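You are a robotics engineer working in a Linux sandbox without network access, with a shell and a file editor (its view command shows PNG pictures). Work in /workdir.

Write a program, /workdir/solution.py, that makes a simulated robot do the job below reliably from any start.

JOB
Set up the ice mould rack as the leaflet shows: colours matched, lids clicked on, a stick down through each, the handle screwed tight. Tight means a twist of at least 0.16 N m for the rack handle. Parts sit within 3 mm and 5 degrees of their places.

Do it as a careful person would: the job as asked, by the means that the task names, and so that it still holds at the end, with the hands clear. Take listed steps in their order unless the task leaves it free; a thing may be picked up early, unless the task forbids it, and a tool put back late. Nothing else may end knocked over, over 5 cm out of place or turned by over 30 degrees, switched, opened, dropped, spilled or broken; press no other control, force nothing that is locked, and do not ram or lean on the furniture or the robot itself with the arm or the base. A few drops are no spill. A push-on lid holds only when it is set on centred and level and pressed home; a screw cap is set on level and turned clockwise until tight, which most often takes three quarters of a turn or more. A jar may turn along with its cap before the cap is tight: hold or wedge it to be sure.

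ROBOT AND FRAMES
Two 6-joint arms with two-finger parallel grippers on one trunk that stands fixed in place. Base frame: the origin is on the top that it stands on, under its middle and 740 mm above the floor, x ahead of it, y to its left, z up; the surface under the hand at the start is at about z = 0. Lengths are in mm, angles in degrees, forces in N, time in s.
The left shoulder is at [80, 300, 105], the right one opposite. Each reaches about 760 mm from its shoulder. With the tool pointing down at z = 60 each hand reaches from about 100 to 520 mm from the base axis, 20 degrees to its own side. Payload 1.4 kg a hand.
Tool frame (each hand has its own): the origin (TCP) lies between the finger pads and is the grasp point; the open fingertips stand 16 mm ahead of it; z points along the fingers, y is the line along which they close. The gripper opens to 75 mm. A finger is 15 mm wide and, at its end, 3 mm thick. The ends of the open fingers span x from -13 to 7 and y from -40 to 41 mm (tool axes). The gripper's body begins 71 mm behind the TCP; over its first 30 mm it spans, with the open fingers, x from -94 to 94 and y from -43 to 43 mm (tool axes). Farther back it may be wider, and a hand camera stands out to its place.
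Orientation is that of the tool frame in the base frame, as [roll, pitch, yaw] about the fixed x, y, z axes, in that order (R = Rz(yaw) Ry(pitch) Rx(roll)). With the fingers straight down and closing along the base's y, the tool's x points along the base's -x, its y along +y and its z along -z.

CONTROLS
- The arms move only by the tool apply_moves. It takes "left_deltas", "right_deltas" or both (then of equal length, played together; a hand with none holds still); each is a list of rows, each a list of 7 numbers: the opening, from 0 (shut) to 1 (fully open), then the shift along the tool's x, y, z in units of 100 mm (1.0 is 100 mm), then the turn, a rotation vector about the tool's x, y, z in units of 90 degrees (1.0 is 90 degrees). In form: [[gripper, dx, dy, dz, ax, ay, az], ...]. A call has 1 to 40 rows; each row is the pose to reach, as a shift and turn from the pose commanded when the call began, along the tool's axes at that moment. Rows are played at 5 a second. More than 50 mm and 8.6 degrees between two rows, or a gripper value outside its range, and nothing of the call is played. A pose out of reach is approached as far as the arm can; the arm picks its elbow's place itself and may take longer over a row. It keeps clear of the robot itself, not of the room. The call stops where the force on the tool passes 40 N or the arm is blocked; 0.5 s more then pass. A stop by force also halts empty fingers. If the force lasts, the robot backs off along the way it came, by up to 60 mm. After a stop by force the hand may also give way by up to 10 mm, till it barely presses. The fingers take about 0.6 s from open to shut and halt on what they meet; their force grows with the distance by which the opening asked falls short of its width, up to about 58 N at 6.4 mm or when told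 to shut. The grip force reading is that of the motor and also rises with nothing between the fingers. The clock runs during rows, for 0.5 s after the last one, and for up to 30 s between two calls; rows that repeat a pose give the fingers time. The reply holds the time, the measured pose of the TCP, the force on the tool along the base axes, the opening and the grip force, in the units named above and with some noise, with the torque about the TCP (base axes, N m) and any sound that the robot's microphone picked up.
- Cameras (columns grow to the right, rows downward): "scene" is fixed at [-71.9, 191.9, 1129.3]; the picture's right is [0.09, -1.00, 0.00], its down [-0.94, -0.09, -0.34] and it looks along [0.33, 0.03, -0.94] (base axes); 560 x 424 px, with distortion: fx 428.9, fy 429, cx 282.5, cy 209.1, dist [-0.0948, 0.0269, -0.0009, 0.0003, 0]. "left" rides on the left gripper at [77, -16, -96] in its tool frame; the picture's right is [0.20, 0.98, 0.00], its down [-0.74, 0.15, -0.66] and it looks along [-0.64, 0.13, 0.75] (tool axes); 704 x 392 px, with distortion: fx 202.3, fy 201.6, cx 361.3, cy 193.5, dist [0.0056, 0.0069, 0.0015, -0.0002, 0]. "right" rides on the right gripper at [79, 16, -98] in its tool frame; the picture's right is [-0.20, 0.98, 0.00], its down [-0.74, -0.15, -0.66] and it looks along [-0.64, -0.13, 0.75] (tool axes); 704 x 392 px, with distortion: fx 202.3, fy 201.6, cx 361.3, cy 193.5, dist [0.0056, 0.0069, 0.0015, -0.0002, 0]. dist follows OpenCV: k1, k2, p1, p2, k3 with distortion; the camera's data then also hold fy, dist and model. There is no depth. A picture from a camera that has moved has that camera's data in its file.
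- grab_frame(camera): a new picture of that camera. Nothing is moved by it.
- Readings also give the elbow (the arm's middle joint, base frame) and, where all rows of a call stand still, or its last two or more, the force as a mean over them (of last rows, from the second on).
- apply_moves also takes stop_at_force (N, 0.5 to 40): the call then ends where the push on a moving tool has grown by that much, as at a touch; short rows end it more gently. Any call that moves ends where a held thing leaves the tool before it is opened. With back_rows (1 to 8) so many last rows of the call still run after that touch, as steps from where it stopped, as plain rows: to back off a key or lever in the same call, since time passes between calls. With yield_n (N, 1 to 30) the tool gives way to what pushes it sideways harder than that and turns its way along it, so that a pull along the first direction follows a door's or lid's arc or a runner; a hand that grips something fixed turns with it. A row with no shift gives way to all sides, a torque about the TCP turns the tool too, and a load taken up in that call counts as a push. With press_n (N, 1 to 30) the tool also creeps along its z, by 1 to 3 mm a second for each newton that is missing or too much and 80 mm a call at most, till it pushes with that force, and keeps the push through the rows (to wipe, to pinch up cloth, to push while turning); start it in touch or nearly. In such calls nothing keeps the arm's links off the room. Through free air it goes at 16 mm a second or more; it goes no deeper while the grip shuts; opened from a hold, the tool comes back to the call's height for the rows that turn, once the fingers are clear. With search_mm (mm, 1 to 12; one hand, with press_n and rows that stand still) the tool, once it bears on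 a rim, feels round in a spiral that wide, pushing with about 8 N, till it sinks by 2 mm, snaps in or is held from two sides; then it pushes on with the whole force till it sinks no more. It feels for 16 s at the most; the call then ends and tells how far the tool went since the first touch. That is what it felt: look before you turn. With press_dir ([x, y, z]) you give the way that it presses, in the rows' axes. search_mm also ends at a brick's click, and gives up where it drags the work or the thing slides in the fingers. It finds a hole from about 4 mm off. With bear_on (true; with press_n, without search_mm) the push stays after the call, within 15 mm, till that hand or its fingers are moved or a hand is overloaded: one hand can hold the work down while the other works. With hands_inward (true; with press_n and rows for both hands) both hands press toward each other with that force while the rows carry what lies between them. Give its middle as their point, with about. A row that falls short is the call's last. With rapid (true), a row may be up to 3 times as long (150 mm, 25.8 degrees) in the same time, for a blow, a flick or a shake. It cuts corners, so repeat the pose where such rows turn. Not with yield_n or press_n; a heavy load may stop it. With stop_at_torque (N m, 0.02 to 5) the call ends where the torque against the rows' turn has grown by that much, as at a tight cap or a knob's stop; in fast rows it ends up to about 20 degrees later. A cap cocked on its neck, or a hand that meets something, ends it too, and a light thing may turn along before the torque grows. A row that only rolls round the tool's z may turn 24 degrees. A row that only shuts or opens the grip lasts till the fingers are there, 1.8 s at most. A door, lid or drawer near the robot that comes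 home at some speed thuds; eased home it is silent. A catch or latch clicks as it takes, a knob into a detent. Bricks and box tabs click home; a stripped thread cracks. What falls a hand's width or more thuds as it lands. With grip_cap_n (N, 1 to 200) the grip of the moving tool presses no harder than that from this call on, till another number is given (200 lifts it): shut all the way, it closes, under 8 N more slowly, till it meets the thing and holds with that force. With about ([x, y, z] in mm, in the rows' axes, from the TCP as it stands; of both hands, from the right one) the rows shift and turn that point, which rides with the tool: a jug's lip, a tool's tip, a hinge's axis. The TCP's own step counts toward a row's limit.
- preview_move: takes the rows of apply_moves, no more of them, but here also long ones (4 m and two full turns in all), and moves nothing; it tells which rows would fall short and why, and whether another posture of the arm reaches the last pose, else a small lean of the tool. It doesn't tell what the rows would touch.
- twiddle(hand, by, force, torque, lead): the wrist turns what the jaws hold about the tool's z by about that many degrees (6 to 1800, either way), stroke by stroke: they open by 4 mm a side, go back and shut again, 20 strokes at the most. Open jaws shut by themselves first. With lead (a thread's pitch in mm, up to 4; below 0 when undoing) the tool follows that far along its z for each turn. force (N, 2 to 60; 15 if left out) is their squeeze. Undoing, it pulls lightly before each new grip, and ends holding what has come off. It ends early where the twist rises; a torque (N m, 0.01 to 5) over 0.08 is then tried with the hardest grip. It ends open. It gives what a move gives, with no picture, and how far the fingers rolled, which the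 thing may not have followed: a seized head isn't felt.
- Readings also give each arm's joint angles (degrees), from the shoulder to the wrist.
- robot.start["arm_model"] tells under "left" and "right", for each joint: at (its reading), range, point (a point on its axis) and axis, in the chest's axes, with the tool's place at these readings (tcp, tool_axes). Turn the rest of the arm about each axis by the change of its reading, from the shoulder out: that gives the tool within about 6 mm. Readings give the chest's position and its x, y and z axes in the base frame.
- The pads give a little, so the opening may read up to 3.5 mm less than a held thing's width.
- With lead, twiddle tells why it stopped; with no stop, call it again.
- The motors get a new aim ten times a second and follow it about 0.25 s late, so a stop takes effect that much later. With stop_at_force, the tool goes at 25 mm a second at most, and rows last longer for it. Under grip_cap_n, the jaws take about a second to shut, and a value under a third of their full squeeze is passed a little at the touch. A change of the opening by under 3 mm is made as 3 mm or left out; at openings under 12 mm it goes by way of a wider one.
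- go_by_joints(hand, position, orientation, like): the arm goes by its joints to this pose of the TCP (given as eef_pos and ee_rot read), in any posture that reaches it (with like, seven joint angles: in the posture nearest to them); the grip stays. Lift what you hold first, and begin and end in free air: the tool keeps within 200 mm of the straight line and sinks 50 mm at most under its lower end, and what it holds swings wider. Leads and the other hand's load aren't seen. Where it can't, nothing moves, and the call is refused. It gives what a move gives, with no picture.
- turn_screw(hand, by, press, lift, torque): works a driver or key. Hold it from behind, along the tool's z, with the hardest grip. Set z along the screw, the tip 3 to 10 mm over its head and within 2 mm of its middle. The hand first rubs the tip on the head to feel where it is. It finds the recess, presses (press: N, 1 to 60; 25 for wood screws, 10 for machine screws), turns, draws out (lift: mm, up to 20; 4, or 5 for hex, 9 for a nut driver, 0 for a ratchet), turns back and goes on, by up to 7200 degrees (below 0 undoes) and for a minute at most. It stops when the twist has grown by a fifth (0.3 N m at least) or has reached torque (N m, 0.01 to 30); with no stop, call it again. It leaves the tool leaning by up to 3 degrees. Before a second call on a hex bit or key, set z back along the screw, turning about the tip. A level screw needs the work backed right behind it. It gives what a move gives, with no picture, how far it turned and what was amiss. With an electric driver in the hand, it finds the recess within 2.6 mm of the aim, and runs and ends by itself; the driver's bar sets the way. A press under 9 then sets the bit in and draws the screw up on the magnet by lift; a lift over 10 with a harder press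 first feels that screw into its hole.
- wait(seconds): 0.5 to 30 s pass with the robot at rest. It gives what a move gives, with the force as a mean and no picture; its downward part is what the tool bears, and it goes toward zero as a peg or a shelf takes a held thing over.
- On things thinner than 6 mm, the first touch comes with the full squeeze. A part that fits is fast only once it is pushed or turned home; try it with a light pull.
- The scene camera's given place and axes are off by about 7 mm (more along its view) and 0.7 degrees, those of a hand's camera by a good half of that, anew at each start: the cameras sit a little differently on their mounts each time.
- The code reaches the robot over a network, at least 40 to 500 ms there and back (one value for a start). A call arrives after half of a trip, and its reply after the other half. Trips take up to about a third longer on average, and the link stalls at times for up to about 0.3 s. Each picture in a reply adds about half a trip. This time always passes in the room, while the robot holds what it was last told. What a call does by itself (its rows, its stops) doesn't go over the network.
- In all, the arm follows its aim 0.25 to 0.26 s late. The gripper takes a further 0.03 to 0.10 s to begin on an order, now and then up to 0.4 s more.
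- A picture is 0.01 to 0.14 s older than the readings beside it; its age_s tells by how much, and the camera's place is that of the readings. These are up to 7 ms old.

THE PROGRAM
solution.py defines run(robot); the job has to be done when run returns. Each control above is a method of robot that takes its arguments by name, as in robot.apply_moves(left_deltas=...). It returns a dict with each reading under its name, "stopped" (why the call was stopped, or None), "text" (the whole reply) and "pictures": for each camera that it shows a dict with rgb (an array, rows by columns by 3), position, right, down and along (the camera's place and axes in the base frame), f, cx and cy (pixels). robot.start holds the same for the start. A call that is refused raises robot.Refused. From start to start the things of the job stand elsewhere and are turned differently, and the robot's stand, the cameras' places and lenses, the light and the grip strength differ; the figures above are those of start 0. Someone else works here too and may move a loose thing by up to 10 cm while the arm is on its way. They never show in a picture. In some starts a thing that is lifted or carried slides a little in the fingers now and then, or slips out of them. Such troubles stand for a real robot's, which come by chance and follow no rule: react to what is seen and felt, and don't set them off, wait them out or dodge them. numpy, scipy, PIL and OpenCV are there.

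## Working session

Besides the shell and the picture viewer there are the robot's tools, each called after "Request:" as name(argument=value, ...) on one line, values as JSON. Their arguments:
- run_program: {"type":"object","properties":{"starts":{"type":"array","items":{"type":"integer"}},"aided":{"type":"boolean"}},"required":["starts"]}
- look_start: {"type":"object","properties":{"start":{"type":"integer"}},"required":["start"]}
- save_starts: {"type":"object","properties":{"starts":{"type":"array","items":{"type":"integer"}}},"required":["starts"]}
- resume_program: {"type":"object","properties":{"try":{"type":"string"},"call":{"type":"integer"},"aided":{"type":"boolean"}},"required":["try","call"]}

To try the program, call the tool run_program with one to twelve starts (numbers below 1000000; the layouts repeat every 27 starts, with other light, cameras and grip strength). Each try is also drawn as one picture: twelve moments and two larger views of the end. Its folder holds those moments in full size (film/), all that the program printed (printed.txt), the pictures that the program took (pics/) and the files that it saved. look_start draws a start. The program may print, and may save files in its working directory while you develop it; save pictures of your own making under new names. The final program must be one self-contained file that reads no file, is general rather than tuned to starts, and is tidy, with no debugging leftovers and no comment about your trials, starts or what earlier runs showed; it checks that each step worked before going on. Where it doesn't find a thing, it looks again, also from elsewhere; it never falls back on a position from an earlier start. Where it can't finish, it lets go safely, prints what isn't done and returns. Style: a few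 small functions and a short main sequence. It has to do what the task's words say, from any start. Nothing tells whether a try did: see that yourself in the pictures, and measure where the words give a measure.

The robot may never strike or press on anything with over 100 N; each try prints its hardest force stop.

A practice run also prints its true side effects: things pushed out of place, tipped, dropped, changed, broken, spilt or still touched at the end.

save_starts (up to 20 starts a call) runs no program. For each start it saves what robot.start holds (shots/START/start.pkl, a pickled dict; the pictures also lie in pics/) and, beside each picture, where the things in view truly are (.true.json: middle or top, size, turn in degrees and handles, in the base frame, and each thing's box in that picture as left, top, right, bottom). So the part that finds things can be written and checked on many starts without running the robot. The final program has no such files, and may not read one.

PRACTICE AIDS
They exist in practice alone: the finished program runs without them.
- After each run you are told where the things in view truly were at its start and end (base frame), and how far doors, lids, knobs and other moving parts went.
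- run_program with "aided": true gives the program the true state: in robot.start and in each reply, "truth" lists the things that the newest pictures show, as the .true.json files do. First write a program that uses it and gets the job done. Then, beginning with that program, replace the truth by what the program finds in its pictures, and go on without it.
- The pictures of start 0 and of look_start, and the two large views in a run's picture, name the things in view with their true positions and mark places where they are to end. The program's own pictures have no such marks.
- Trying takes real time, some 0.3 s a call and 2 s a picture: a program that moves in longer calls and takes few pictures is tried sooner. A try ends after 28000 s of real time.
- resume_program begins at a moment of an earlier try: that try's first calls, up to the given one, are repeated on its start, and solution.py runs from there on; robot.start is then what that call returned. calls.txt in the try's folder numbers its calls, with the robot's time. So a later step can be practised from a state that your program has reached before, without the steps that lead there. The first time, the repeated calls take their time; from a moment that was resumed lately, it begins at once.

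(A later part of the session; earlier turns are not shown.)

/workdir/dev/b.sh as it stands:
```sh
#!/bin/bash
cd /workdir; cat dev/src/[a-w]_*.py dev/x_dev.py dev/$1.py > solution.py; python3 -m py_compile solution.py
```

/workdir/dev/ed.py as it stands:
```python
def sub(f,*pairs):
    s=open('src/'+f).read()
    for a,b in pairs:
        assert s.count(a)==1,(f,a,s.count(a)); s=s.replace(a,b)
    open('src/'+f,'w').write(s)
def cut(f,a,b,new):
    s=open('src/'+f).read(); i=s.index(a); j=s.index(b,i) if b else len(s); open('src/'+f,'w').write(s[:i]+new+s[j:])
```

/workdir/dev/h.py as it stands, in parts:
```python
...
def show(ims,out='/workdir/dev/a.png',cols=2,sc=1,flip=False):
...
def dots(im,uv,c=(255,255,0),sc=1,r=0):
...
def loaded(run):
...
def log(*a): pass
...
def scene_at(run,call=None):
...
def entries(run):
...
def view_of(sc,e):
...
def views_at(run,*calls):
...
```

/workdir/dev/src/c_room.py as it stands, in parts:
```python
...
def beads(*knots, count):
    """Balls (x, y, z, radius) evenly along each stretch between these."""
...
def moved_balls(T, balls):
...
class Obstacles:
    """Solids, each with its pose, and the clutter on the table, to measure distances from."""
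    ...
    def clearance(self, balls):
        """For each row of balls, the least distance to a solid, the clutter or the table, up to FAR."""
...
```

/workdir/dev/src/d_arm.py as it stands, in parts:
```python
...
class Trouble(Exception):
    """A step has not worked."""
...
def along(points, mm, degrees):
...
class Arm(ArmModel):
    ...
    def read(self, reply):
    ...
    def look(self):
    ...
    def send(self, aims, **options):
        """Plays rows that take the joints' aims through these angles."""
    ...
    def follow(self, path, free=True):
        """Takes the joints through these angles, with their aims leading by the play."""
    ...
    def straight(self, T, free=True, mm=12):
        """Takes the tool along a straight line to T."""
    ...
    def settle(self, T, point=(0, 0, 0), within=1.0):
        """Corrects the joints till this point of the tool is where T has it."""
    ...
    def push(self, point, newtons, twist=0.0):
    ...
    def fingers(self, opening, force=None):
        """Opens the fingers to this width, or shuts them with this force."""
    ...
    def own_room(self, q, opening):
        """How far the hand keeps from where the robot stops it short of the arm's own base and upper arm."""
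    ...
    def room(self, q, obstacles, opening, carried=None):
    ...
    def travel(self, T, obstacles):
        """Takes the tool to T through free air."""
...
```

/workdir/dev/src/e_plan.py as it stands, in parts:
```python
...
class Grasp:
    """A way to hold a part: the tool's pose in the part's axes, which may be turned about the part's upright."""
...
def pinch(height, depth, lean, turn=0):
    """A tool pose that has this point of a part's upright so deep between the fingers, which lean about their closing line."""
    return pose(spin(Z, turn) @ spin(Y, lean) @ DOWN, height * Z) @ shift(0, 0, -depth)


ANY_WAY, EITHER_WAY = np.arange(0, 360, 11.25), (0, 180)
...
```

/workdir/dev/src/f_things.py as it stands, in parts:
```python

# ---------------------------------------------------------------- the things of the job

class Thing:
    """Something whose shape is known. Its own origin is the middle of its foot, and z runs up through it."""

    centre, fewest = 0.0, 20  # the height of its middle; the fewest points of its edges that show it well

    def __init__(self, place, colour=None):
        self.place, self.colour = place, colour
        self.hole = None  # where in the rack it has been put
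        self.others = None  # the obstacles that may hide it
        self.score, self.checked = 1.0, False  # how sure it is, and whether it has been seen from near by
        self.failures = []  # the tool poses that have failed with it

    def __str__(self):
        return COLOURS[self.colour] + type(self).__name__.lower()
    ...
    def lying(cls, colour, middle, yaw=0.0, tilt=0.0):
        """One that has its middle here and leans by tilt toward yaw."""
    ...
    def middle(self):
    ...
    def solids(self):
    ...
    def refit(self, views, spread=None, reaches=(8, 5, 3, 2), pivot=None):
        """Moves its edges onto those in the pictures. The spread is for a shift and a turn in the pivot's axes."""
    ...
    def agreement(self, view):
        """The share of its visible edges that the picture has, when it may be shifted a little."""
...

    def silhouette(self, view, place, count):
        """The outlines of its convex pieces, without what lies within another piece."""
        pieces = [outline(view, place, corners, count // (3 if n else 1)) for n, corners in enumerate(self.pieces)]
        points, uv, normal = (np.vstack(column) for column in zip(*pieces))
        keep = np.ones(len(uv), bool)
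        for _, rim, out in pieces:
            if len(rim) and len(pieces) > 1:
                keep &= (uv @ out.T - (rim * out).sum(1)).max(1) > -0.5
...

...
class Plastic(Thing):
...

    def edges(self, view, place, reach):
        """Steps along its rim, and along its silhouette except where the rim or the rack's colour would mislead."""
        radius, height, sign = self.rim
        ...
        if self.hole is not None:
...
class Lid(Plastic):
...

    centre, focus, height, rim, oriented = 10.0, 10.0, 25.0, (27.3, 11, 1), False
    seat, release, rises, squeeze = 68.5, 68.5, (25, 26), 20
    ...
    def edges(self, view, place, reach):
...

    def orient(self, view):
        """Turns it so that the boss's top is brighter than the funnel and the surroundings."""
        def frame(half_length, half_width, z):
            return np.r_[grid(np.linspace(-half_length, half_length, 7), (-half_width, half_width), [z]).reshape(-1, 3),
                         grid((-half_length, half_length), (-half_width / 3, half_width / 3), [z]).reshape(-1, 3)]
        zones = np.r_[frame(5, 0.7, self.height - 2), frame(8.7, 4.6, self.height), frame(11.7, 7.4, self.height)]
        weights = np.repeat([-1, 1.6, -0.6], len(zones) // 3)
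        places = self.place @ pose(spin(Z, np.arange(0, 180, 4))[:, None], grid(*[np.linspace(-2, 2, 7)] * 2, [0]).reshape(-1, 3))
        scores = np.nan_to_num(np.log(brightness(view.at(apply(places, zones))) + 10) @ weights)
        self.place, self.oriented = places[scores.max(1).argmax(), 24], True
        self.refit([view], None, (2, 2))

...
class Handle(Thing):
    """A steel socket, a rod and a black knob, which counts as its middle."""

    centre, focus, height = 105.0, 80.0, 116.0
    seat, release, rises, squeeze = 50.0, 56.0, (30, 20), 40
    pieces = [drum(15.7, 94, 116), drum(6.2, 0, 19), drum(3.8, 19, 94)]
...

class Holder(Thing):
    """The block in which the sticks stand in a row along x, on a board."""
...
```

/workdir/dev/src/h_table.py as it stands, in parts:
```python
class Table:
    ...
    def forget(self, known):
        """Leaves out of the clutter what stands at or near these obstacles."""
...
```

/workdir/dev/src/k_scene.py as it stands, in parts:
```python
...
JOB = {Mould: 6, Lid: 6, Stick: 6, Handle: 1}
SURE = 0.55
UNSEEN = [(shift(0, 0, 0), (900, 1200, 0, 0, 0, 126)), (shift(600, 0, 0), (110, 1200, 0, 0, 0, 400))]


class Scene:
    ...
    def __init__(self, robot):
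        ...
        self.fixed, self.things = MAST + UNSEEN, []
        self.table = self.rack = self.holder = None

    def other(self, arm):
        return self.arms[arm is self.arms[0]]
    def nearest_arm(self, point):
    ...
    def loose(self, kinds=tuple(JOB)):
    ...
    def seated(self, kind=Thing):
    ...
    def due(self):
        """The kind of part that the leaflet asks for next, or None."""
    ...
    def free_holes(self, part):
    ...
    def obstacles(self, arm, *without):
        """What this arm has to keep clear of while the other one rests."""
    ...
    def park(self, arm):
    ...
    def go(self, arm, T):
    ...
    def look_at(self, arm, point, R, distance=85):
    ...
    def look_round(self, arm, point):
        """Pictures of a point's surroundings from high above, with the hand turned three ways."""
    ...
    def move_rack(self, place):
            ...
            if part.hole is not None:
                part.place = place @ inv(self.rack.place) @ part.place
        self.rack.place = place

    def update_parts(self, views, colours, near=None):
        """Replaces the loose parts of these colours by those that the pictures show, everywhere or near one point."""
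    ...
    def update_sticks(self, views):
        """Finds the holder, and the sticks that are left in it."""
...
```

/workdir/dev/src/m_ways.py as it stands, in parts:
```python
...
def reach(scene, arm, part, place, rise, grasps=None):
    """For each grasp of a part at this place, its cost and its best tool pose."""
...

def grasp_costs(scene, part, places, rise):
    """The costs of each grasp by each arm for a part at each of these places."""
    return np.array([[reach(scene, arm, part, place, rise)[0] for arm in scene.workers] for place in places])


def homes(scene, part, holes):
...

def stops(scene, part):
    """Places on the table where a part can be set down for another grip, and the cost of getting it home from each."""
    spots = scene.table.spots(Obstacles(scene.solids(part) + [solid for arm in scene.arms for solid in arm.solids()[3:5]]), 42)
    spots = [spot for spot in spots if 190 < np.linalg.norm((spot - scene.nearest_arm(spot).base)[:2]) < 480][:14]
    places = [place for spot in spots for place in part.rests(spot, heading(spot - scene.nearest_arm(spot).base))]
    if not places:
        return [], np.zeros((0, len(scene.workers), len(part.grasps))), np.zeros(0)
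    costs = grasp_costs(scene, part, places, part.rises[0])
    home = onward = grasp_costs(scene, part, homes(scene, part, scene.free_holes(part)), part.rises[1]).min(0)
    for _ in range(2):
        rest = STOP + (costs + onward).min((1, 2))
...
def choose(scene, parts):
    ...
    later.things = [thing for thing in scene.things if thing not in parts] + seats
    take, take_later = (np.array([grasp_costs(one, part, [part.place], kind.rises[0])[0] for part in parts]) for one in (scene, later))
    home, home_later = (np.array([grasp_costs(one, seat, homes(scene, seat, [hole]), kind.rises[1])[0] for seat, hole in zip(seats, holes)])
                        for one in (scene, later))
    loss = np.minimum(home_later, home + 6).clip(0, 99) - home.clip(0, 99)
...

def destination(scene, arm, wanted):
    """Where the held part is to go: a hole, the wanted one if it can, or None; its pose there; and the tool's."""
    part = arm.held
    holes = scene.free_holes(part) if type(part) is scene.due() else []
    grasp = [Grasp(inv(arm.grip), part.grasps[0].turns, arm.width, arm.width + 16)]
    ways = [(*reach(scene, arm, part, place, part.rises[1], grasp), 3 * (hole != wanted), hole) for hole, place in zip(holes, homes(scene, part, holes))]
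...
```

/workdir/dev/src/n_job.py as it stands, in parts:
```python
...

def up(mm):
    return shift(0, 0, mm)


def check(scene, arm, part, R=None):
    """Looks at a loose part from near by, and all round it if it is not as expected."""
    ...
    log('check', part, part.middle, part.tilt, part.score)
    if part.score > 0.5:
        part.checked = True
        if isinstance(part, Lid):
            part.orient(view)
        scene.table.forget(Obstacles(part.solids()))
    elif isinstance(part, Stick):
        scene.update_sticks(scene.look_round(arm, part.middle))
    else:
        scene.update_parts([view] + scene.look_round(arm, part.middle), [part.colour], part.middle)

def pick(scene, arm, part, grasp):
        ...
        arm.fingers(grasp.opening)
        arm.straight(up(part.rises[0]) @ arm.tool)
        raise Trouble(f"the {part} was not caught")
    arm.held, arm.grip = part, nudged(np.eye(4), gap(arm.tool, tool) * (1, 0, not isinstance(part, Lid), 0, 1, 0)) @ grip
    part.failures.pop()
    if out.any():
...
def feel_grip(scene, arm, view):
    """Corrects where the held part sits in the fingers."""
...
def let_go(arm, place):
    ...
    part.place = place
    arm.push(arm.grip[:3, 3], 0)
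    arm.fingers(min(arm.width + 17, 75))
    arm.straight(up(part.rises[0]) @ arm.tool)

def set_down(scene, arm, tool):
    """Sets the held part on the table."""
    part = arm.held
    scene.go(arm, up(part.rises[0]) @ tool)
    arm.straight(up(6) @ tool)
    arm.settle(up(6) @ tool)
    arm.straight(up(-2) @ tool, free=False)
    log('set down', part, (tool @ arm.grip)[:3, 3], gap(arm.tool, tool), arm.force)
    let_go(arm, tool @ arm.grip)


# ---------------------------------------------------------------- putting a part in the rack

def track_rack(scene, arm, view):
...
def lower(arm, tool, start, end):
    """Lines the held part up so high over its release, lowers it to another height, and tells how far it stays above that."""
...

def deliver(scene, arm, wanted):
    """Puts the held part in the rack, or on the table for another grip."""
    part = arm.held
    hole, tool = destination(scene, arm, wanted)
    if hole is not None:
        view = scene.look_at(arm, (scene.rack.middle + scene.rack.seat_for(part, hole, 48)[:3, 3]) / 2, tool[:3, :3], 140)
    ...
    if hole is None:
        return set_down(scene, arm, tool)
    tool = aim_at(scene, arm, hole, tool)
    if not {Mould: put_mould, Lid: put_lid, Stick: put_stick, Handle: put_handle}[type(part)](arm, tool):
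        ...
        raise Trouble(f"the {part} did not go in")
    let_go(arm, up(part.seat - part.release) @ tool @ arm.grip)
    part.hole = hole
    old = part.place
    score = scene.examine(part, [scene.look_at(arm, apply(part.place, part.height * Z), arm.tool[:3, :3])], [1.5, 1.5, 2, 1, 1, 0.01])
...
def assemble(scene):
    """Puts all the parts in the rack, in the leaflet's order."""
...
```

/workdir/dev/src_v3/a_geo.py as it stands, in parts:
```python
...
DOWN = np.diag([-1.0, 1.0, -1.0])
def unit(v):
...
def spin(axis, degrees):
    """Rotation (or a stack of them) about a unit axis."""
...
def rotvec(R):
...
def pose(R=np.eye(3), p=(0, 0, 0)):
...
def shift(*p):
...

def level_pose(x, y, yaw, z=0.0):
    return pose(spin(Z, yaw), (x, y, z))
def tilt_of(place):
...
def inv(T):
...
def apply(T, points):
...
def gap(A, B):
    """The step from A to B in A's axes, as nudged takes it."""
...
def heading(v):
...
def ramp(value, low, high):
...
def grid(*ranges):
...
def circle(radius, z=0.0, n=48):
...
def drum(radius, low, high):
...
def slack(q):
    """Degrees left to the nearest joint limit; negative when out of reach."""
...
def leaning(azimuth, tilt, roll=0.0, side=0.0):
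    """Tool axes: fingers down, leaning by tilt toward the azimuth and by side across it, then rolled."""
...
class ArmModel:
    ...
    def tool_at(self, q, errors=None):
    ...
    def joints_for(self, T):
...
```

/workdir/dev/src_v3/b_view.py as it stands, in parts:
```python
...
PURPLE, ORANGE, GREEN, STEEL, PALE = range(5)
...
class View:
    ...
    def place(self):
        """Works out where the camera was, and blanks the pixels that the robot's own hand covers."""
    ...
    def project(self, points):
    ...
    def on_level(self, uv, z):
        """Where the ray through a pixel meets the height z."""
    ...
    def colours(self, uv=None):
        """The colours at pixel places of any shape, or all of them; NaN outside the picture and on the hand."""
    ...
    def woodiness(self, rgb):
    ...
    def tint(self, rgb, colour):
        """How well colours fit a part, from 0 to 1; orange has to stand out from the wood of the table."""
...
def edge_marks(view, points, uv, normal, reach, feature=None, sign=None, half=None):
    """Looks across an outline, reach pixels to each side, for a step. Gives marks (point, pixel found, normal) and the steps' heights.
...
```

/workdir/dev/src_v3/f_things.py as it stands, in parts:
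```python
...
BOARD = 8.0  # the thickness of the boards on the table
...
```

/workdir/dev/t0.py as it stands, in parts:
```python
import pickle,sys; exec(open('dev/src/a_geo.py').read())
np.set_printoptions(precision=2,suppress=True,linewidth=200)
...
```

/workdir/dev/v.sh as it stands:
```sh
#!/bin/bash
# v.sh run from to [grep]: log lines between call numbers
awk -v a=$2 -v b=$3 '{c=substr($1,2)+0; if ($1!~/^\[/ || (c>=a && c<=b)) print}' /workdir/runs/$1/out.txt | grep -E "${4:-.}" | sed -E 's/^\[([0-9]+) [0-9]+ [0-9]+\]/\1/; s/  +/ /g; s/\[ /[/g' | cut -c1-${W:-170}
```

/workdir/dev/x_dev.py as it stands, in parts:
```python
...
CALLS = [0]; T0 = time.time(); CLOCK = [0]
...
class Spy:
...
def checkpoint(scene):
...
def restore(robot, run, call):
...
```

View /workdir/runs/023_start8/film.png

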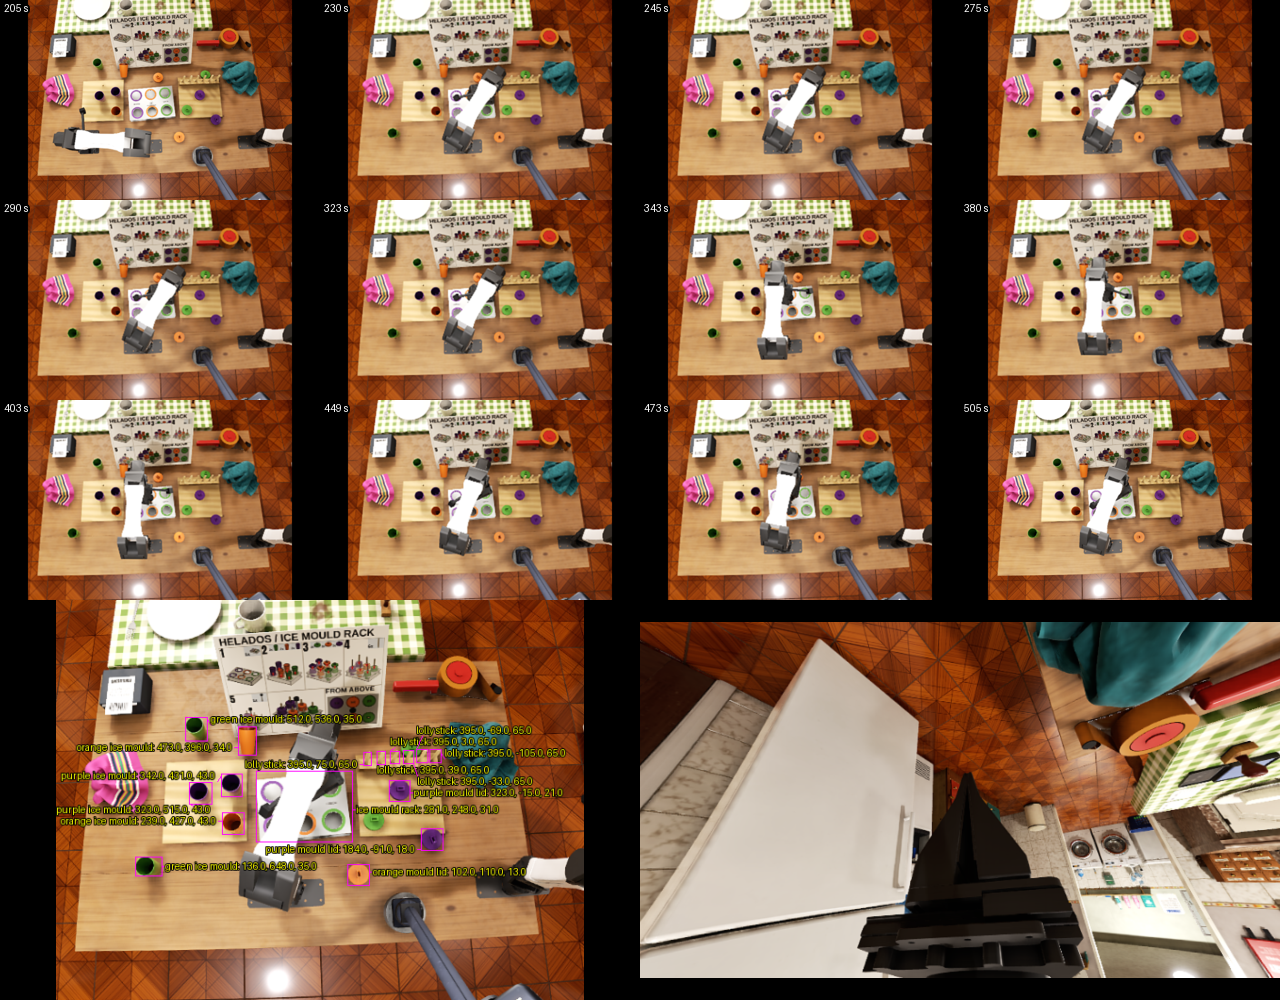

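```bash
cd /workdir/dev; cp -r src src_v4; cat > /tmp/e.py <<'E'
from ed import *
sub('f_things.py',
('''    def __init__(self, place, colour=None):
''','''    oriented, home_grasps = False, None  # whether orient has been at work; the grasps that it goes home in, if they differ

    def __init__(self, place, colour=None):
'''),
('''the fewest points of its edges that show it well

''','''the fewest points of its edges that show it well
'''),
('''    def silhouette(self, view, place, count):''','''    def orient(self, view):
        """Makes out what only a picture from near by shows."""

    def search(self, view, places):
        """Moves it to the one of these poses that lays its silhouette on the most steps in the picture."""
        points, uv, normal = self.silhouette(view, self.place, 90)
        uv = view.project(apply(places, points))
        steps = np.linalg.norm(view.colours(uv + 1.2 * normal) - view.colours(uv - 1.2 * normal), axis=-1)
        self.place = places[np.nan_to_num(ramp(steps, 8, 30), nan=0.4).sum(1).argmax()]

    def silhouette(self, view, place, count):'''),
('centre, focus, height, rim, oriented = 10.0, 10.0, 25.0, (27.3, 11, 1), False','centre, focus, height, rim = 10.0, 10.0, 25.0, (27.3, 11, 1)'),
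('count // (3 if n else 1)','count // (2 if n else 1)'),
)
cut('f_things.py','    seat, release, rises, squeeze = 50.0, 56.0','    def edges(self, view, place, reach):\n        yield edge_marks(view, *self.silhouette(view, place, 60)','''    seat, release, rises, squeeze = 50.0, 54.0, (30, 22), 30
    pieces = [drum(15.2, 95, 116), drum(7, 0, 19), drum(3.9, 19, 95)]
    bulk = [(0, 0, 7, 5, 0, 95), (0, 0, 16, 16, 95, 116)]
    balls = np.r_[beads((0, 0, 6, 9), (0, 0, 88, 7), count=7), [(0, 0, centre, 19)]]
    grasps = ([Grasp(pinch(centre, 8, lean), ANY_WAY, 31, 50, abs(abs(lean) - 70) / 15) for lean in (-60, -72, -85, -100, 60, 72, 85, 100)]
              + [Grasp(pinch(65, 13, lean), ANY_WAY, 8, 24, 9) for lean in (-100, -85, -70, 70, 85, 100)])
    home_grasps = [Grasp(pinch(centre, 4, -22), ANY_WAY, 31, 50, cost) for cost in [0] * 4 + [np.inf] * 10]

    def holes(self):
        return [6]

    def rests(self, spot, azimuth):
        return [self.lying(None, spot + 16 * Z + spin(Z, yaw) @ (50 * X), yaw, 85).place for yaw in azimuth + np.array([-90, -45, 0, 45, 90])]

    def freedom(self):
        return [20, 20, 0.3, 0.5, 0.5, 12] if self.oriented else [20, 20, 4, 3, 3, 12]

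    def orient(self, view):
        """Lays it on the table or on a board, whichever the picture shows round its knob."""
        knob = view.project(self.middle)
        around = view.at(view.on_level(knob, 20) * (1, 1, 0) + circle(30, BOARD / 2))
        pale = np.nansum(view.tint(around, PALE)) / (np.nansum(view.woodiness(around)) + 1)
        self.place = self.lying(None, view.on_level(knob, 16 + BOARD * ramp(pale, 0.3, 0.7)), heading(self.place[:3, 2]), 85).place
        self.oriented = True
        self.refit([view], None, (5, 3, 2))

''')
sub('m_ways.py',
('''def grasp_costs(scene, part, places, rise):
    """The costs of each grasp by each arm for a part at each of these places."""
    return np.array([[reach(scene, arm, part, place, rise)[0] for arm in scene.workers] for place in places])
''','''def grasp_costs(scene, part, places):
    """The costs of each grasp by each arm for a part at each of these places."""
    return np.array([[reach(scene, arm, part, place, part.rises[0])[0] for arm in scene.workers] for place in places])
'''),
('''def stops(scene, part):''','''def home_costs(scene, part, holes):
    return np.array([[reach(scene, arm, part, place, part.rises[1], part.home_grasps)[0] for arm in scene.workers] for place in homes(scene, part, holes)])


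def free_spots(scene, part, radius):
    spots = scene.table.spots(Obstacles(scene.solids(part) + [solid for arm in scene.arms for solid in arm.solids()[3:5]]), radius)
    return [spot for spot in spots if 190 < np.linalg.norm((spot - scene.nearest_arm(spot).base)[:2]) < 480]


def stops(scene, part):'''),
('''    spots = scene.table.spots(Obstacles(scene.solids(part) + [solid for arm in scene.arms for solid in arm.solids()[3:5]]), 42)
    spots = [spot for spot in spots if 190 < np.linalg.norm((spot - scene.nearest_arm(spot).base)[:2]) < 480][:14]
    places = [place for spot in spots for place in part.rests(spot, heading(spot - scene.nearest_arm(spot).base))]
''','''    places = [place for spot in free_spots(scene, part, 42)[:14] for place in part.rests(spot, heading(spot - scene.nearest_arm(spot).base))]
    around = Obstacles(scene.solids(part), scene.table)
    places = [place for place in places if around.clearance(moved_balls(up(20) @ place, part.balls)) > 8]
'''),
('''    costs = grasp_costs(scene, part, places, part.rises[0])
    home = onward = grasp_costs(scene, part, homes(scene, part, scene.free_holes(part)), part.rises[1]).min(0)
''','''    costs = grasp_costs(scene, part, places)
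    home = onward = home_costs(scene, part, scene.free_holes(part)).min(0)
'''),
('grasp_costs(one, part, [part.place], kind.rises[0])[0]','grasp_costs(one, part, [part.place])[0]'),
('''(np.array([grasp_costs(one, seat, homes(scene, seat, [hole]), kind.rises[1])[0] for seat, hole in zip(seats, holes)])
                        for one in (scene, later))''','''(np.array([home_costs(one, seat, [hole])[0] for seat, hole in zip(seats, holes)]) for one in (scene, later))'''),
('''    holes = scene.free_holes(part) if type(part) is scene.due() else []
''','''    holes = scene.free_holes(part) if type(part) is scene.due() and (type(part) is not Handle or from_above(arm.grip)) else []
'''),
('''def destination(scene''','''def lean_of(grip):
    return np.degrees(np.arctan2(grip[0, 2], -grip[2, 2]))


def from_above(grip):
    """Whether the handle is so held that it can be screwed on, with its socket in the camera's view."""
    return -40 < lean_of(grip) < -4


def destination(scene'''))
sub('a_geo.py',('''def level_pose(''','''def up(mm):
    return shift(0, 0, mm)


def level_pose('''))
sub('n_job.py',('''def up(mm):
    return shift(0, 0, mm)


''',''),
('''        if isinstance(part, Lid):
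            part.orient(view)
''','''        part.orient(view)
'''),
('''# ---------------------------------------------------------------- putting a part in the rack
''','''def swings(scene, arm, share):
    """Ways to swing the fingers round the knob of the handle while it stands on the table, as tool poses at these shares of the way."""
    knob, lean = apply(arm.grip, Handle.centre * Z), lean_of(arm.grip)
    leans = lean + 1.15 * (-22 - lean) * share
    grips = np.array([pinch(Handle.centre, 0, one) for one in leans]) @ shift(-knob)
    spots = np.reshape(free_spots(scene, arm.held, 25), (-1, 1, 1, 1, 3))
    tilts = np.outer((0, 8, 16), 1 - share)
    return (pose(spin(Z, ANY_WAY)[:, None, None] @ spin(Y, tilts), spots) @ grips).reshape(-1, len(share), 4, 4)


def swing(scene, arm):
    """Stands the handle on the table, and swings the loosened fingers round its knob till they hold it from above."""
    part, knob = arm.held, apply(arm.grip, Handle.centre * Z)
    tools = swings(scene, arm, np.linspace(0, 1, 9))
    q = arm.joints_for(np.concatenate([tools, up(25) @ tools[:, ::8]], 1))
    tools, q = (column[slack(q).min(1) > 4] for column in (tools, q))
    if not len(tools):
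        return
    cost = 6 * ramp(arm.room(q[:, :9:4], scene.obstacles(arm), arm.width).min(1), 20, 4) + abs(q[:, 0, 4:]).sum(1) / 60 + ramp(q[:, 0, 2], 70, 20)
    cost += 1 - ((tools[:, 0] @ arm.grip)[:, 2, 2] - 0.96) / 0.04
    if cost.min() >= 6:
        return
    tools, q = tools[cost.argmin()], q[cost.argmin(), :9]
    log('swing', lean_of(arm.grip), (tools[0] @ arm.grip)[:3, 3], tilt_of(tools[0] @ arm.grip), q[0], cost.min())
    touch_down(scene, arm, tools[0])
    arm.fingers(0, 7)
    arm.push(knob, 4)
    floor = BOARD * (apply(arm.tool, arm.grip[:3, 3])[2] > BOARD / 2 - 1)
    log('stands', apply(arm.tool, arm.grip[:3, 3]), arm.force)
    arm.send(along([arm.aim] + [arm.loaded(one, knob, 5) for one in q], 12, 3))
    arm.fingers(0, part.squeeze)
    standing, arm.grip = arm.tool, inv(tools[-1]) @ tools[0] @ arm.grip
    log('swung', apply(arm.tool, knob) - apply(tools[-1], knob), arm.force, arm.width)
    arm.straight(up(25) @ arm.tool)
    view = arm.look()
    x, lean = grid(np.arange(-12, 12.1, 1), np.arange(-50, 10, 0.7)).reshape(-1, 2).T
    places = standing @ shift(np.outer(x, X) + knob) @ inv(pinch(Handle.centre, 0, lean))
    places[:, 2, 3] = floor + 7 * np.hypot(places[:, 0, 2], places[:, 1, 2])
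    part.place = view.tool @ shift(knob * (1, 1, 0.5)) @ inv(pinch(Handle.centre, 0, -22))
    part.search(view, view.tool @ inv(standing) @ places)
    arm.grip = inv(view.tool) @ part.place
    log('found', lean_of(arm.grip), apply(arm.grip, 105 * Z), arm.grip[:3, 3], part.agreement(view))
    feel_grip(scene, arm, view)


# ---------------------------------------------------------------- putting a part in the rack
'''),
('''def set_down(scene, arm, tool):
    """Sets the held part on the table."""
    part = arm.held
    scene.go(arm, up(part.rises[0]) @ tool)
    arm.straight(up(6) @ tool)
    arm.settle(up(6) @ tool)
    arm.straight(up(-2) @ tool, free=False)
    log('set down', part, (tool @ arm.grip)[:3, 3], gap(arm.tool, tool), arm.force)
    let_go(arm, tool @ arm.grip)
''','''def touch_down(scene, arm, tool):
    """Brings the held part down on the table, after a look at the spot."""
    part = arm.held
    watch(scene, arm, scene.look_at(arm, (tool @ arm.grip)[:3, 3], tool[:3, :3], 150))
    scene.go(arm, up(part.rises[0]) @ tool)
    arm.straight(up(6) @ tool)
    arm.settle(up(6) @ tool)
    arm.straight(up(-2) @ tool, free=False)
    log('touch down', part, (tool @ arm.grip)[:3, 3], gap(arm.tool, tool), arm.force)
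'''),
('''        return set_down(scene, arm, tool)
''','''        touch_down(scene, arm, tool)
        return let_go(arm, tool @ arm.grip)
'''),
('''    part.place = place
    arm.push''','''    part.place, part.oriented = place, False
    arm.push'''),
('''    if part.score > 0.5:
        part.checked = True
        part.orient(view)
        scene.table.forget(Obstacles(part.solids()))
    elif isinstance(part, Stick):
        scene.update_sticks(scene.look_round(arm, part.middle))
    else:
        scene.update_parts([view] + scene.look_round(arm, part.middle), [part.colour], part.middle)
''','''    if part.score <= 0.5:
        return relocate(scene, arm, part, [view])
    part.checked = True
    part.orient(view)
    scene.table.forget(Obstacles(part.solids()))
    watch(scene, arm, view)
'''),
('''def check(scene''','''def relocate(scene, arm, part, views):
    """Looks all round the place where a loose part was."""
    views = views + scene.look_round(arm, part.middle)
    if isinstance(part, Stick):
        scene.update_sticks(views)
    else:
        scene.update_parts(views, [part.colour], part.middle)
    log('relocated', ' | '.join(f'{p} {p.middle.round().astype(int)} t{p.tilt:.0f} {p.score:.2f}' for p in scene.loose() if p.colour == part.colour))


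def watch(scene, arm, view):
    """Makes sure that the loose parts near by are still where they were."""
    for part in scene.loose((Mould, Lid, Handle)):
        if part.score > SURE and np.linalg.norm((part.middle - view.tool[:3, 3])[:2]) < 220 and part is not arm.held and not part.checked:
            part.others = Obstacles(scene.solids(part))
            colouring = part.colouring(view)
            if colouring is not None and colouring < 0.1 and all(np.linalg.norm(part.middle - spot) > 20 for spot in scene.doubted):
                scene.doubted.append(part.middle)
                log('gone', part, part.middle, colouring)
                relocate(scene, arm, part, [view])
                raise Trouble(f"the {part} seemed to be gone")


def check(scene'''),
('''def deliver(scene''','''def tighten(arm, tool):
    """Screws the handle down stroke by stroke, bearing on it so that the rack stays put. Tells whether it has got tight."""
    knob = apply(arm.grip, Handle.centre * Z)
    axis = shift(*apply(tool, knob)[:2], 0)
    q = arm.joints_for(axis @ pose(spin(Z, np.arange(180, -181, -3))) @ inv(axis) @ tool)
    free = np.r_[(slack(q[:-1]) > 2) & (abs(np.diff(q, axis=0)).max(1) < 12) & (arm.own_room(np.nan_to_num(q[:-1]), 46) > 6), False]
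    at = first = last = 60
    while free[last + 1] and last - at < 36:
        last += 1
    while first and free[first - 1] and last - first < 60:
        first -= 1
    log('strokes', first, last)
    turned = twist = 0
    while turned < 3600 and last - first > 8:
        while at < last:
            step = min(4 if twist < 0.17 else 1, last - at)
            at, turned = at + step, turned + 3 * step
            arm.send(along([arm.aim, arm.loaded(q[at] + np.clip(8 * (q[at] - arm.q), -arm.PLAY, arm.PLAY), knob, 8)], 25, 7))
            twist = arm.reply[arm.hand + "_ft_torque"][2]
            if twist > 0.17 or at == last:
                log('turn', turned, twist, rotvec(arm.tool[:3, :3] @ arm.tool_at(arm.aim)[:3, :3].T)[2], apply(arm.tool, knob) - apply(tool, knob), arm.force, arm.width)
            if twist > TIGHT:
                return True
        arm.push(knob, 0)
        arm.fingers(46)
        at = last - (last - first) // 12 * 12 if last - first >= 12 else first
        arm.follow(q[at:last][::-1][1::2], free=False)
        arm.fingers(0, Handle.squeeze)
        if abs(arm.width - 31) > 3:
            break
    return False


def put_handle(arm, tool):
    """Sets the handle's socket on the stud, trying beside the first spot if it lands on top, and screws it tight."""
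    foot = arm.grip[:3, 3]
    for aside in (0, 3, -3):
        aim = shift(aside * unit(tool[:3, 0] * (1, 1, 0))) @ tool
        lower(arm, aim, 14, -2)
        arm.push(foot, 6)
        above = apply(arm.tool, foot)[2] - apply(tool, foot)[2]
        log('pushed', apply(arm.tool, foot) - apply(tool, foot), arm.force)
        if above < 3:
            return tighten(arm, up(above - 1) @ tool)
    return False


def deliver(scene'''),
('''    hole, tool = destination(scene, arm, wanted)
''','''    if type(part) is scene.due() is Handle and arm.width > 20 and lean_of(arm.grip) < 30 and not from_above(arm.grip):
        if np.isfinite(home_costs(scene, part, [6])[0, scene.workers.index(arm), 0]):
            swing(scene, arm)
    hole, tool = destination(scene, arm, wanted)
'''),
('''    let_go(arm, up(part.seat - part.release) @ tool @ arm.grip)
''','''    let_go(arm, up(part.seat - part.release) @ tool @ arm.grip)
    part.oriented = True
'''),
('''    arm.push(arm.grip[:3, 3], 0)
''','''    arm.push((0, 0, 0), 0)
'''),
)
sub('k_scene.py',('''        self.table = self.rack = self.holder = None
''','''        self.table = self.rack = self.holder = None
        self.doubted = []  # the places of the parts that have been looked for again
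'''),('SURE = 0.55\n','SURE = 0.55\nTIGHT = 0.42  # the twist as read, in N m, that leaves the handle well over its 0.16 N m in spite of the joints\' friction\n'))
sub('e_plan.py',('''    return pose(spin(Z, turn) @ spin(Y, lean) @ DOWN, height * Z) @ shift(0, 0, -depth)''','''    return pose(spin(Z, turn) @ spin(Y, lean) @ DOWN, height * Z) @ up(-depth)'''))
open('src/n_job.py','a').write('''

def retire(scene):
    """Leaves what a hand still holds on the table, takes the hands clear, and tells what is not done."""
    for arm in scene.workers:
        with suppress(Trouble):
            if arm.held:
                tool = destination(scene, arm, None, home=False)[1]
                touch_down(scene, arm, tool)
                let_go(arm, tool @ arm.grip)
        with suppress(Trouble):
            scene.park(arm)
    missing = [f"{count - len(scene.seated(kind))} x {kind.__name__.lower()}" for kind, count in JOB.items() if len(scene.seated(kind)) < count]
    print("Not done: " + ", ".join(missing) if missing else "The rack is set up.")
''')
sub('m_ways.py',('def destination(scene, arm, wanted):','def destination(scene, arm, wanted, home=True):'),('if type(part) is scene.due() and (type','if home and type(part) is scene.due() and (type'))
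sub('n_job.py',('grips = np.array([pinch(Handle.centre, 0, one) for one in leans]) @ shift(-knob)','grips = pinch(Handle.centre, 0, leans) @ shift(-knob)'))
E
PYTHONPATH=. python3 /tmp/e.py; cat > e18.py <<'E'
def run(robot):
    robot = Spy(robot); scene = restore(robot, '019_start8', 78); scene.doubted = []
    try:
        for k in (Mould, Lid, Stick): del JOB[k]
        assemble(scene); checkpoint(scene); retire(scene)
        log('ALL DONE' if scene.due() is None else 'GAVE UP')
    except Exception: log(traceback.format_exc())
    checkpoint(scene)
E
./b.sh e18; python3 - <<'E'
from h import *
print(lean_of(inv(pinch(105,4,-22))), shift(np.zeros((3,3))).shape)
E
```

```text
Traceback (most recent call last):
  File "<stdin>", line 1, in <module>
  File "/workdir/dev/h.py", line 3, in <module>
    for f in sorted(glob.glob('/workdir/dev/src/[a-w]_*.py')): exec(compile(open(f).read(),f,'exec'))
                                                               ~~~~^^^^^^^^^^^^^^^^^^^^^^^^^^^^^^^^^^
  File "/workdir/dev/src/f_things.py", line 213, in <module>
    class Handle(Thing):
  File "/workdir/dev/src/f_things.py", line 221, in Handle
    grasps = ([Grasp(pinch(centre, 8, lean), ANY_WAY, 31, 50, abs(abs(lean) - 70) / 15) for lean in (-60, -72, -85, -100, 60, 72, 85, 100)]
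                           ^^^^^^
NameError: name 'centre' is not defined
```

```bash
cd /workdir/dev; cat > /tmp/e.py <<'E'
from ed import *
s=open('src/f_things.py').read()
i=s.index('class Handle'); j=s.index('class Holder')
h=s[i:j].replace('pinch(centre,','pinch(KNOB,').replace('(0, 0, centre, 19)','(0, 0, KNOB, 19)').replace('centre, focus, height = 105.0,','centre, focus, height = KNOB,')
s=s[:i]+h+s[j:]
s=s.replace('the things of the job\n\n','the things of the job\n\nKNOB = 105.0  # how far the middle of the handle\'s knob is from its foot\n\n\n',1)
open('src/f_things.py','w').write(s)
s=open('src/n_job.py').read().replace('Handle.centre','KNOB'); open('src/n_job.py','w').write(s)
sub('n_job.py',('''    arm.straight(up(part.rises[0]) @ arm.tool)


def touch_down''','''    with suppress(Trouble):
        arm.straight(up(part.rises[0]) @ arm.tool)


def touch_down'''))
E
PYTHONPATH=. python3 /tmp/e.py; ./b.sh e18; python3 - <<'E'
from h import *
print(lean_of(inv(pinch(105,4,-22))), shift(np.zeros((5,3))).shape)
E
```

```text
-21.999999999999996 (5, 4, 4)
```

Request:
resume_program(try="019_start8", call=78)

```text
start 8: the program ran to its end; ended at 573 s after 254 calls; force stops 0; side effects: none; picture: runs/024_start8/film.png
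truly, at the start (base frame, mm): ice mould rack middle [282.0, 248.0, 31.0], turned -87.0 degrees; purple ice mould middle [323.0, 515.0, 43.0], turned -90.0 degrees; lolly stick middle [395.0, 75.0, 65.0], turned -90.0 degrees; purple ice mould middle [342.0, 431.0, 43.0], turned 139.0 degrees; lolly stick middle [395.0, 39.0, 65.0], turned -90.0 degrees; orange ice mould middle [239.0, 427.0, 43.0], turned -28.0 degrees; lolly stick middle [395.0, 3.0, 65.0], turned -90.0 degrees; orange ice mould middle [473.0, 396.0, 34.0], turned 63.0 degrees; lolly stick middle [395.0, -33.0, 65.0], turned -90.0 degrees; green ice mould middle [512.0, 536.0, 35.0], turned -92.0 degrees; lolly stick middle [395.0, -69.0, 65.0], turned -90.0 degrees; green ice mould middle [136.0, 648.0, 35.0], turned 19.0 degrees; lolly stick middle [395.0, -105.0, 65.0], turned -90.0 degrees; purple mould lid middle [184.0, -91.0, 18.0], turned 18.0 degrees; purple mould lid middle [323.0, -15.0, 21.0], turned -90.0 degrees; orange mould lid middle [102.0, 110.0, 13.0], turned 8.0 degrees
truly, at the end (base frame, mm): ice mould rack middle [282.0, 248.0, 31.0], turned -87.0 degrees; purple ice mould middle [323.0, 509.0, 43.0], turned -88.0 degrees; lolly stick middle [395.0, 75.0, 65.0], turned -90.0 degrees; purple ice mould middle [345.0, 426.0, 43.0], turned 141.0 degrees; lolly stick middle [395.0, 39.0, 65.0], turned -90.0 degrees; orange ice mould middle [241.0, 421.0, 43.0], turned -27.0 degrees; lolly stick middle [395.0, 3.0, 65.0], turned -90.0 degrees; orange ice mould middle [473.0, 396.0, 34.0], turned 63.0 degrees; lolly stick middle [395.0, -33.0, 65.0], turned -90.0 degrees; green ice mould middle [512.0, 536.0, 35.0], turned -92.0 degrees; lolly stick middle [395.0, -69.0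, 65.0], turned -90.0 degrees; green ice mould middle [136.0, 648.0, 35.0], turned 19.0 degrees; lolly stick middle [395.0, -105.0, 65.0], turned -90.0 degrees; purple mould lid middle [184.0, -91.0, 18.0], turned 18.0 degrees; purple mould lid middle [323.0, -15.0, 21.0], turned -90.0 degrees; orange mould lid middle [102.0, 110.0, 13.0], turned 8.0 degrees
Not done: 1 x handle
```

```bash
cd /workdir/dev; ./v.sh 024_start8 0 400 | head -70
```

```text
78 choose handle [80.3 484.5 17.5] 87.09 left 6 None
81 check handle [80.2 486. 16.7] 85.81 0.91
81 choose handle [80.2 486.2 16. ] 85.13 left 6 None
83 hover handle [-0.9 1. -2. -0.3 0.4 0. ] 0.69
88 shut 30.50 31 [-1.7 1.3 -1.9 0.2 -0.4 -0.1] [0.2 -0.7 1.8]
90 in hand [-0.8 0.5 -0.6 -0.1 -1.2 0.2] 0.91
90 deliver handle None [56.9 17.7 106.9 54.9 1.8 90.9]
95 touch down handle [295.2 549.3 14.8] [-0.3 -0.3 0.5 0.1 0.1 0.2] [-1. -0.8 3.9]
98 choose handle [208.6 608.1 24. ] 85.00 left 2 6
100 check handle [200.9 617.5 15.4] 84.00 0.60
100 choose handle [201.3 617.1 17. ] 84.63 left 3 6
102 hover handle [-0. -1.2 4.1 -3.5 0.1 0.3] 0.55
109 shut 29.50 31 [1.6 2.1 -1.8 -0.5 0.1 0.1] [-0.2 -1.3 0.5]
111 in hand [1.2 0.2 -5.5 0. 1.1 0.4] 0.58
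111 deliver handle None [56.1 23.3 99.1 40.7 0.2 0. ]
119 touch down handle [219.3 534.8 14.8] [2.1 0.2 4. 0. 0.5 -0.1] [-0.2 2. 6.6]
122 choose handle [278.1 621.4 24. ] 85.00 left 2 6
124 check handle [271.5 618. 19.7] 83.83 0.24
131 relocated handle [272 615 27] t86 0.78
131 choose handle [271.5 614.9 26.9] 85.76 left 2 6
133 check handle [273.4 614.5 23.4] 84.53 0.83
133 choose handle [273.8 615. 22. ] 84.97 left 2 6
135 hover handle [0. 0.7 1.1 0. 0. 0. ] 0.96
140 shut 30.00 31 [1.6 0. -1. 0. 0.3 -0.2] [-0.3 -1. 1.6]
141 swing -85.33 [70. 660. 0.] 16.00 [88.3 -13.7 149. -25.2 1.8 -0.5] 1.01
152 touch down handle [70. 660. 0.] [10.9 0.3 -0.6 -0. 2.6 0.1] [-0.2 -0.5 3. ]
154 stands [69.9 668.1 8.4] [0.7 1.7 5.5]
155 >> apply_moves stopped in row 24 (left hand): the held thing left the tool; the commanded pose is now the measured one stopped in row 24 (left hand): the held thing l
155 TROUBLE stopped in row 24 (left hand): the held thing left the tool; the commanded pose is now the measured one
156 recover 19.80 0.00
156 LOST handle [70.7 643.8 87.5]
163 choose handle [75.2 548.5 24.1] 85.38 left 5 None
165 check handle [75.5 551.7 15.8] 86.02 0.91
165 choose handle [75.5 551.7 16. ] 85.38 left 5 None
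167 hover handle [0.1 -0.8 -2.8 -0.1 -0.2 0. ] 0.52
170 shut 30.50 31 [-0.5 -0.7 0.2 0.3 -0. -0.4] [-0.4 -0.1 1.9]
172 in hand [-0.9 0.2 -0.3 0. -2.4 0.3] 0.50
172 deliver handle None [59.2 6.9 118.2 55.9 -10.3 98.4]
179 touch down handle [282.3 485.4 14.8] [-0.3 -2.3 -1.4 0.5 -0.1 -0.2] [0. 0.6 3.3]
182 choose handle [201.3 551.7 24. ] 85.00 left 2 6
184 check handle [196.8 560.5 23.1] 81.78 0.60
184 choose handle [195.7 562. 19.4] 84.97 left 2 6
186 hover handle [0.8 -0.5 2. -0.9 -0.3 0.1] 0.63
191 shut 29.80 31 [0.1 0.1 -1. 0.1 -0. 0.1] [-0.6 -0.3 0.4]
192 swing -84.97 [70. 660. -0.] 16.00 [88.3 -13.6 149. -24.9 1.8 -0.5] 1.01
203 touch down handle [70. 660. -0.] [10.1 -0.2 -2.4 0.1 2.4 -0. ] [-2.5 -3. 4.4]
205 stands [69.7 670.7 7.4] [0. 1.3 5.8]
207 swung [2.5 -10.6 -14.9] [0.2 -2.9 2.4] 29.50
209 found -20.60 [-6.2 -0. -14.5] [30.8 -0. 83.8] 0.43
209 in hand [-0.9 0.1 1.4 0.3 2.4 -0.1] 0.42
210 TROUBLE the arm did not get there
211 recover 29.50 29.50
213 rack [-0.2 -1.2 0.1 -0. 0. -0.1] 1.00
213 in hand [2.6 -0. -0.9 -0.2 -0.5 0.1] 0.55
213 deliver handle 6 [-13.2 -21. 117.9 60.1 -2.1 5.9]
215 rack near [0.5 -0.2 0.1 -0. 0. 0.1] 1.00 held 0.41
222 lowered [-0.6 -0.6 12.7] [-0.1 -0.7 -0.6] [1.1 1. 1.4]
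223 pushed [-9.6 1.1 -6.7] [-0.7 0.6 0.5]
223 strokes 32 92
231 turn 96 0.05 0.54 [8.9 6.1 -1.7] [-1.6 2. 5.4] 29.50
236 TROUBLE the handle did not go in
237 recover 0.00 0.00
237 LOST handle [284.4 246.5 166.2]
287 TROUBLE no way 
331 TROUBLE no way 
332 GAVE UP
```

```bash
cd /workdir/dev; ls ../runs/024_start8/film; sed -n '141,156p;200,210p' ../runs/024_start8/calls.txt | tr '\n' ';'; python3 - <<'E'
from h import *
sc=scene_at('024_start8'); E=entries('024_start8'); print([e['call'] for e in E][:40])
ims=[]
for c in (141,143,209,213,215):
    v=view_of(sc,min(E,key=lambda e:abs(e['call']-c))); im=v.pixels[...,:3].copy(); dots(im,v.part.silhouette(v,v.part.place,60)[1],(0,255,255)); ims.append(im[:,100:600])
fs=sorted(glob.glob('/workdir/runs/024_start8/film/*'))
ims.append(cv2.imread(fs[4])[20:412,:500,::-1])
show(ims,cols=3)
E
```

```text
00_136s.png
01_153s.png
02_193s.png
03_216s.png
04_240s.png
05_270s.png
06_323s.png
07_360s.png
08_402s.png
09_451s.png
10_531s.png
11_573s.png
141 246.2 s apply_moves;142 249.7 s apply_moves;143 249.8 s grab_frame;144 252.9 s apply_moves;145 254.0 s apply_moves;146 255.3 s apply_moves;147 256.6 s apply_moves;148 257.9 s apply_moves;149 259.2 s apply_moves;150 260.5 s apply_moves;151 261.8 s apply_moves;152 262.8 s apply_moves;153 264.2 s apply_moves;154 265.1 s apply_moves;155 270.5 s apply_moves;156 271.8 s apply_moves;200 346.6 s apply_moves;201 347.8 s apply_moves;202 349.1 s apply_moves;203 350.2 s apply_moves;204 351.5 s apply_moves;205 352.4 s apply_moves;206 358.3 s apply_moves;207 359.6 s apply_moves;208 361.0 s apply_moves;209 361.2 s grab_frame;210 367.2 s apply_moves;[81, 83, 90, 92, 100, 102, 111, 113, 124, 127, 129, 131, 133, 135, 143, 159, 161, 163, 165, 167, 172, 174, 184, 186, 194, 209, 213, 215, 240, 242, 244,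 247, 249, 251, 253, 255, 257, 259, 261, 263]
```

View /workdir/dev/a.png

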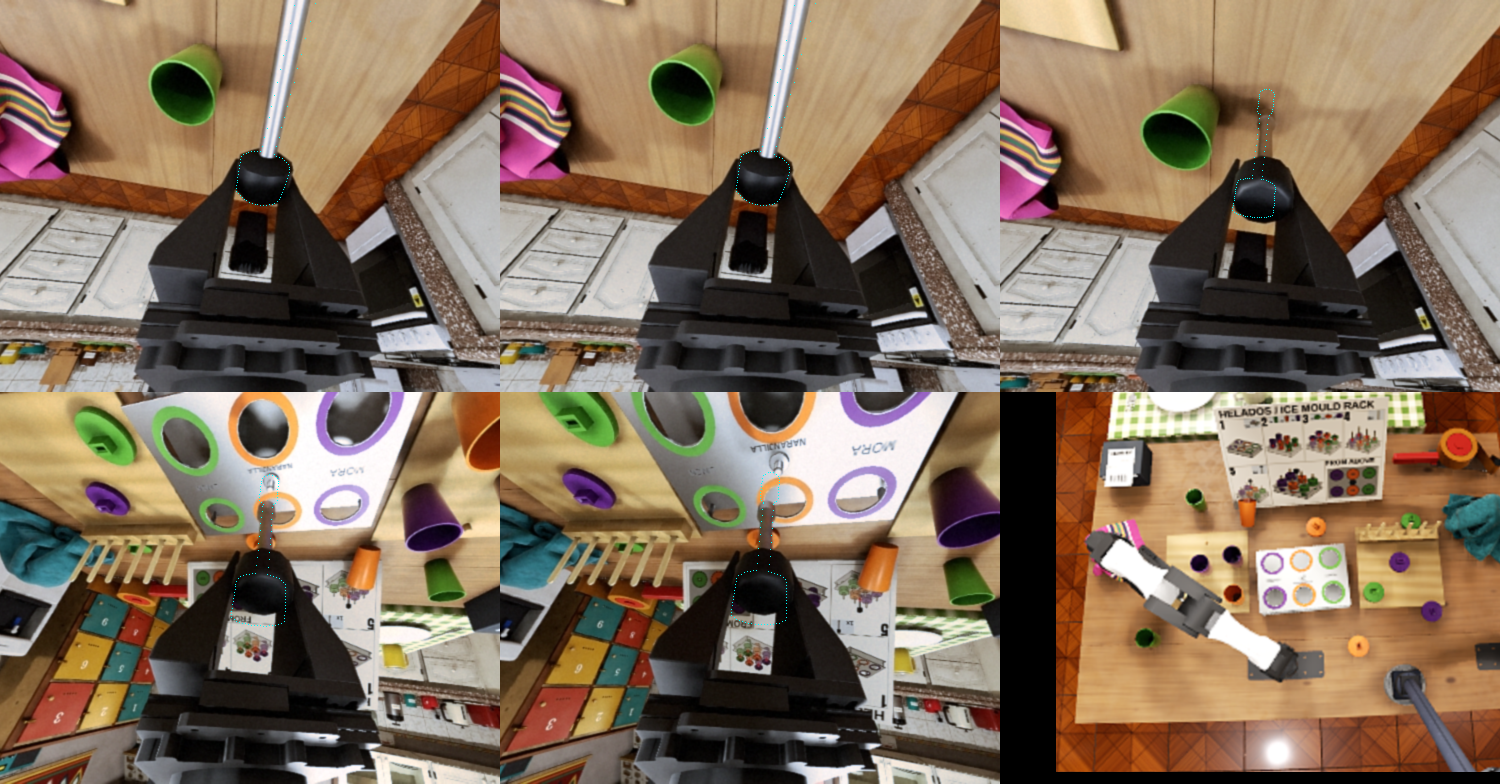

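```bash
cd /workdir/dev; cat > e19.py <<'E'
def run(robot):
    robot = Spy(robot); scene = restore(robot, '024_start8', 186); arm = scene.arms[0]; CALLS[0] = 203
    arm.opening = 0; arm.aim = arm.q.copy(); log(arm.q, arm.tool[:3, 3], arm.force)
    arm.look(); robot.grab_frame(camera='scene')
    r = scene.arms[1]; r.fingers(0, 10)
    T = pose(leaning(85, 62), (120, 30, 230)); log(r.joints_for(T)); r.travel(T, scene.obstacles(r)); r.look()
    T = pose(leaning(85, 45), (150, 180, 260)); log(r.joints_for(T)); r.follow([r.joints_for(T)]); r.look()
E
./b.sh e19; ls ../runs/024_start8/cp18* ../runs/024_start8/cp2*; python3 - <<'E'
from h import *
sc,V=views_at('024_start8',209,213,215)
for v in V:
    part=Handle(v.tool@inv(pinch(105,0,-22)),STEEL)
    for rng in (1,0.4):
        knob=pose(v.tool[:3,:3],part.middle); g=grid(np.arange(-8,8.1,1)*rng,np.arange(-8,8.1,1)*rng,np.arange(-20,20.1,0.8)*rng).reshape(-1,3)
        part.search(v,knob@pose(spin(Y,g[:,2]),np.c_[g[:,0],0*g[:,0],g[:,1]])@inv(knob)@part.place)
    part.refit([v],[3,0.7,2,1,3,1],(3,2),pose(v.tool[:3,:3],part.middle))
    G=inv(v.tool)@part.place; print(v.call,lean_of(G),apply(G,105*Z),G[:3,3],part.agreement(v),part.place[:3,3])
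E
```

```text
../runs/024_start8/cp182.pkl
../runs/024_start8/cp184.pkl
../runs/024_start8/cp211.pkl
../runs/024_start8/cp244.pkl
../runs/024_start8/cp287.pkl
209 -1.6070838202288447 [  6.59   0.01 -11.92] [ 9.53  2.92 93.  ] 0.6867824152380861 [ 70.45 643.89  18.9 ]
213 -4.5619517991115845 [  7.06  -0.37 -12.69] [15.41  0.62 91.97] 0.7135462795563259 [267.56 248.69  98.59]
215 -1.3437104435054026 [  6.65  -0.01 -11.92] [ 9.11  2.11 93.03] 0.8539760933755206 [305.42 235.61  81.63]
```

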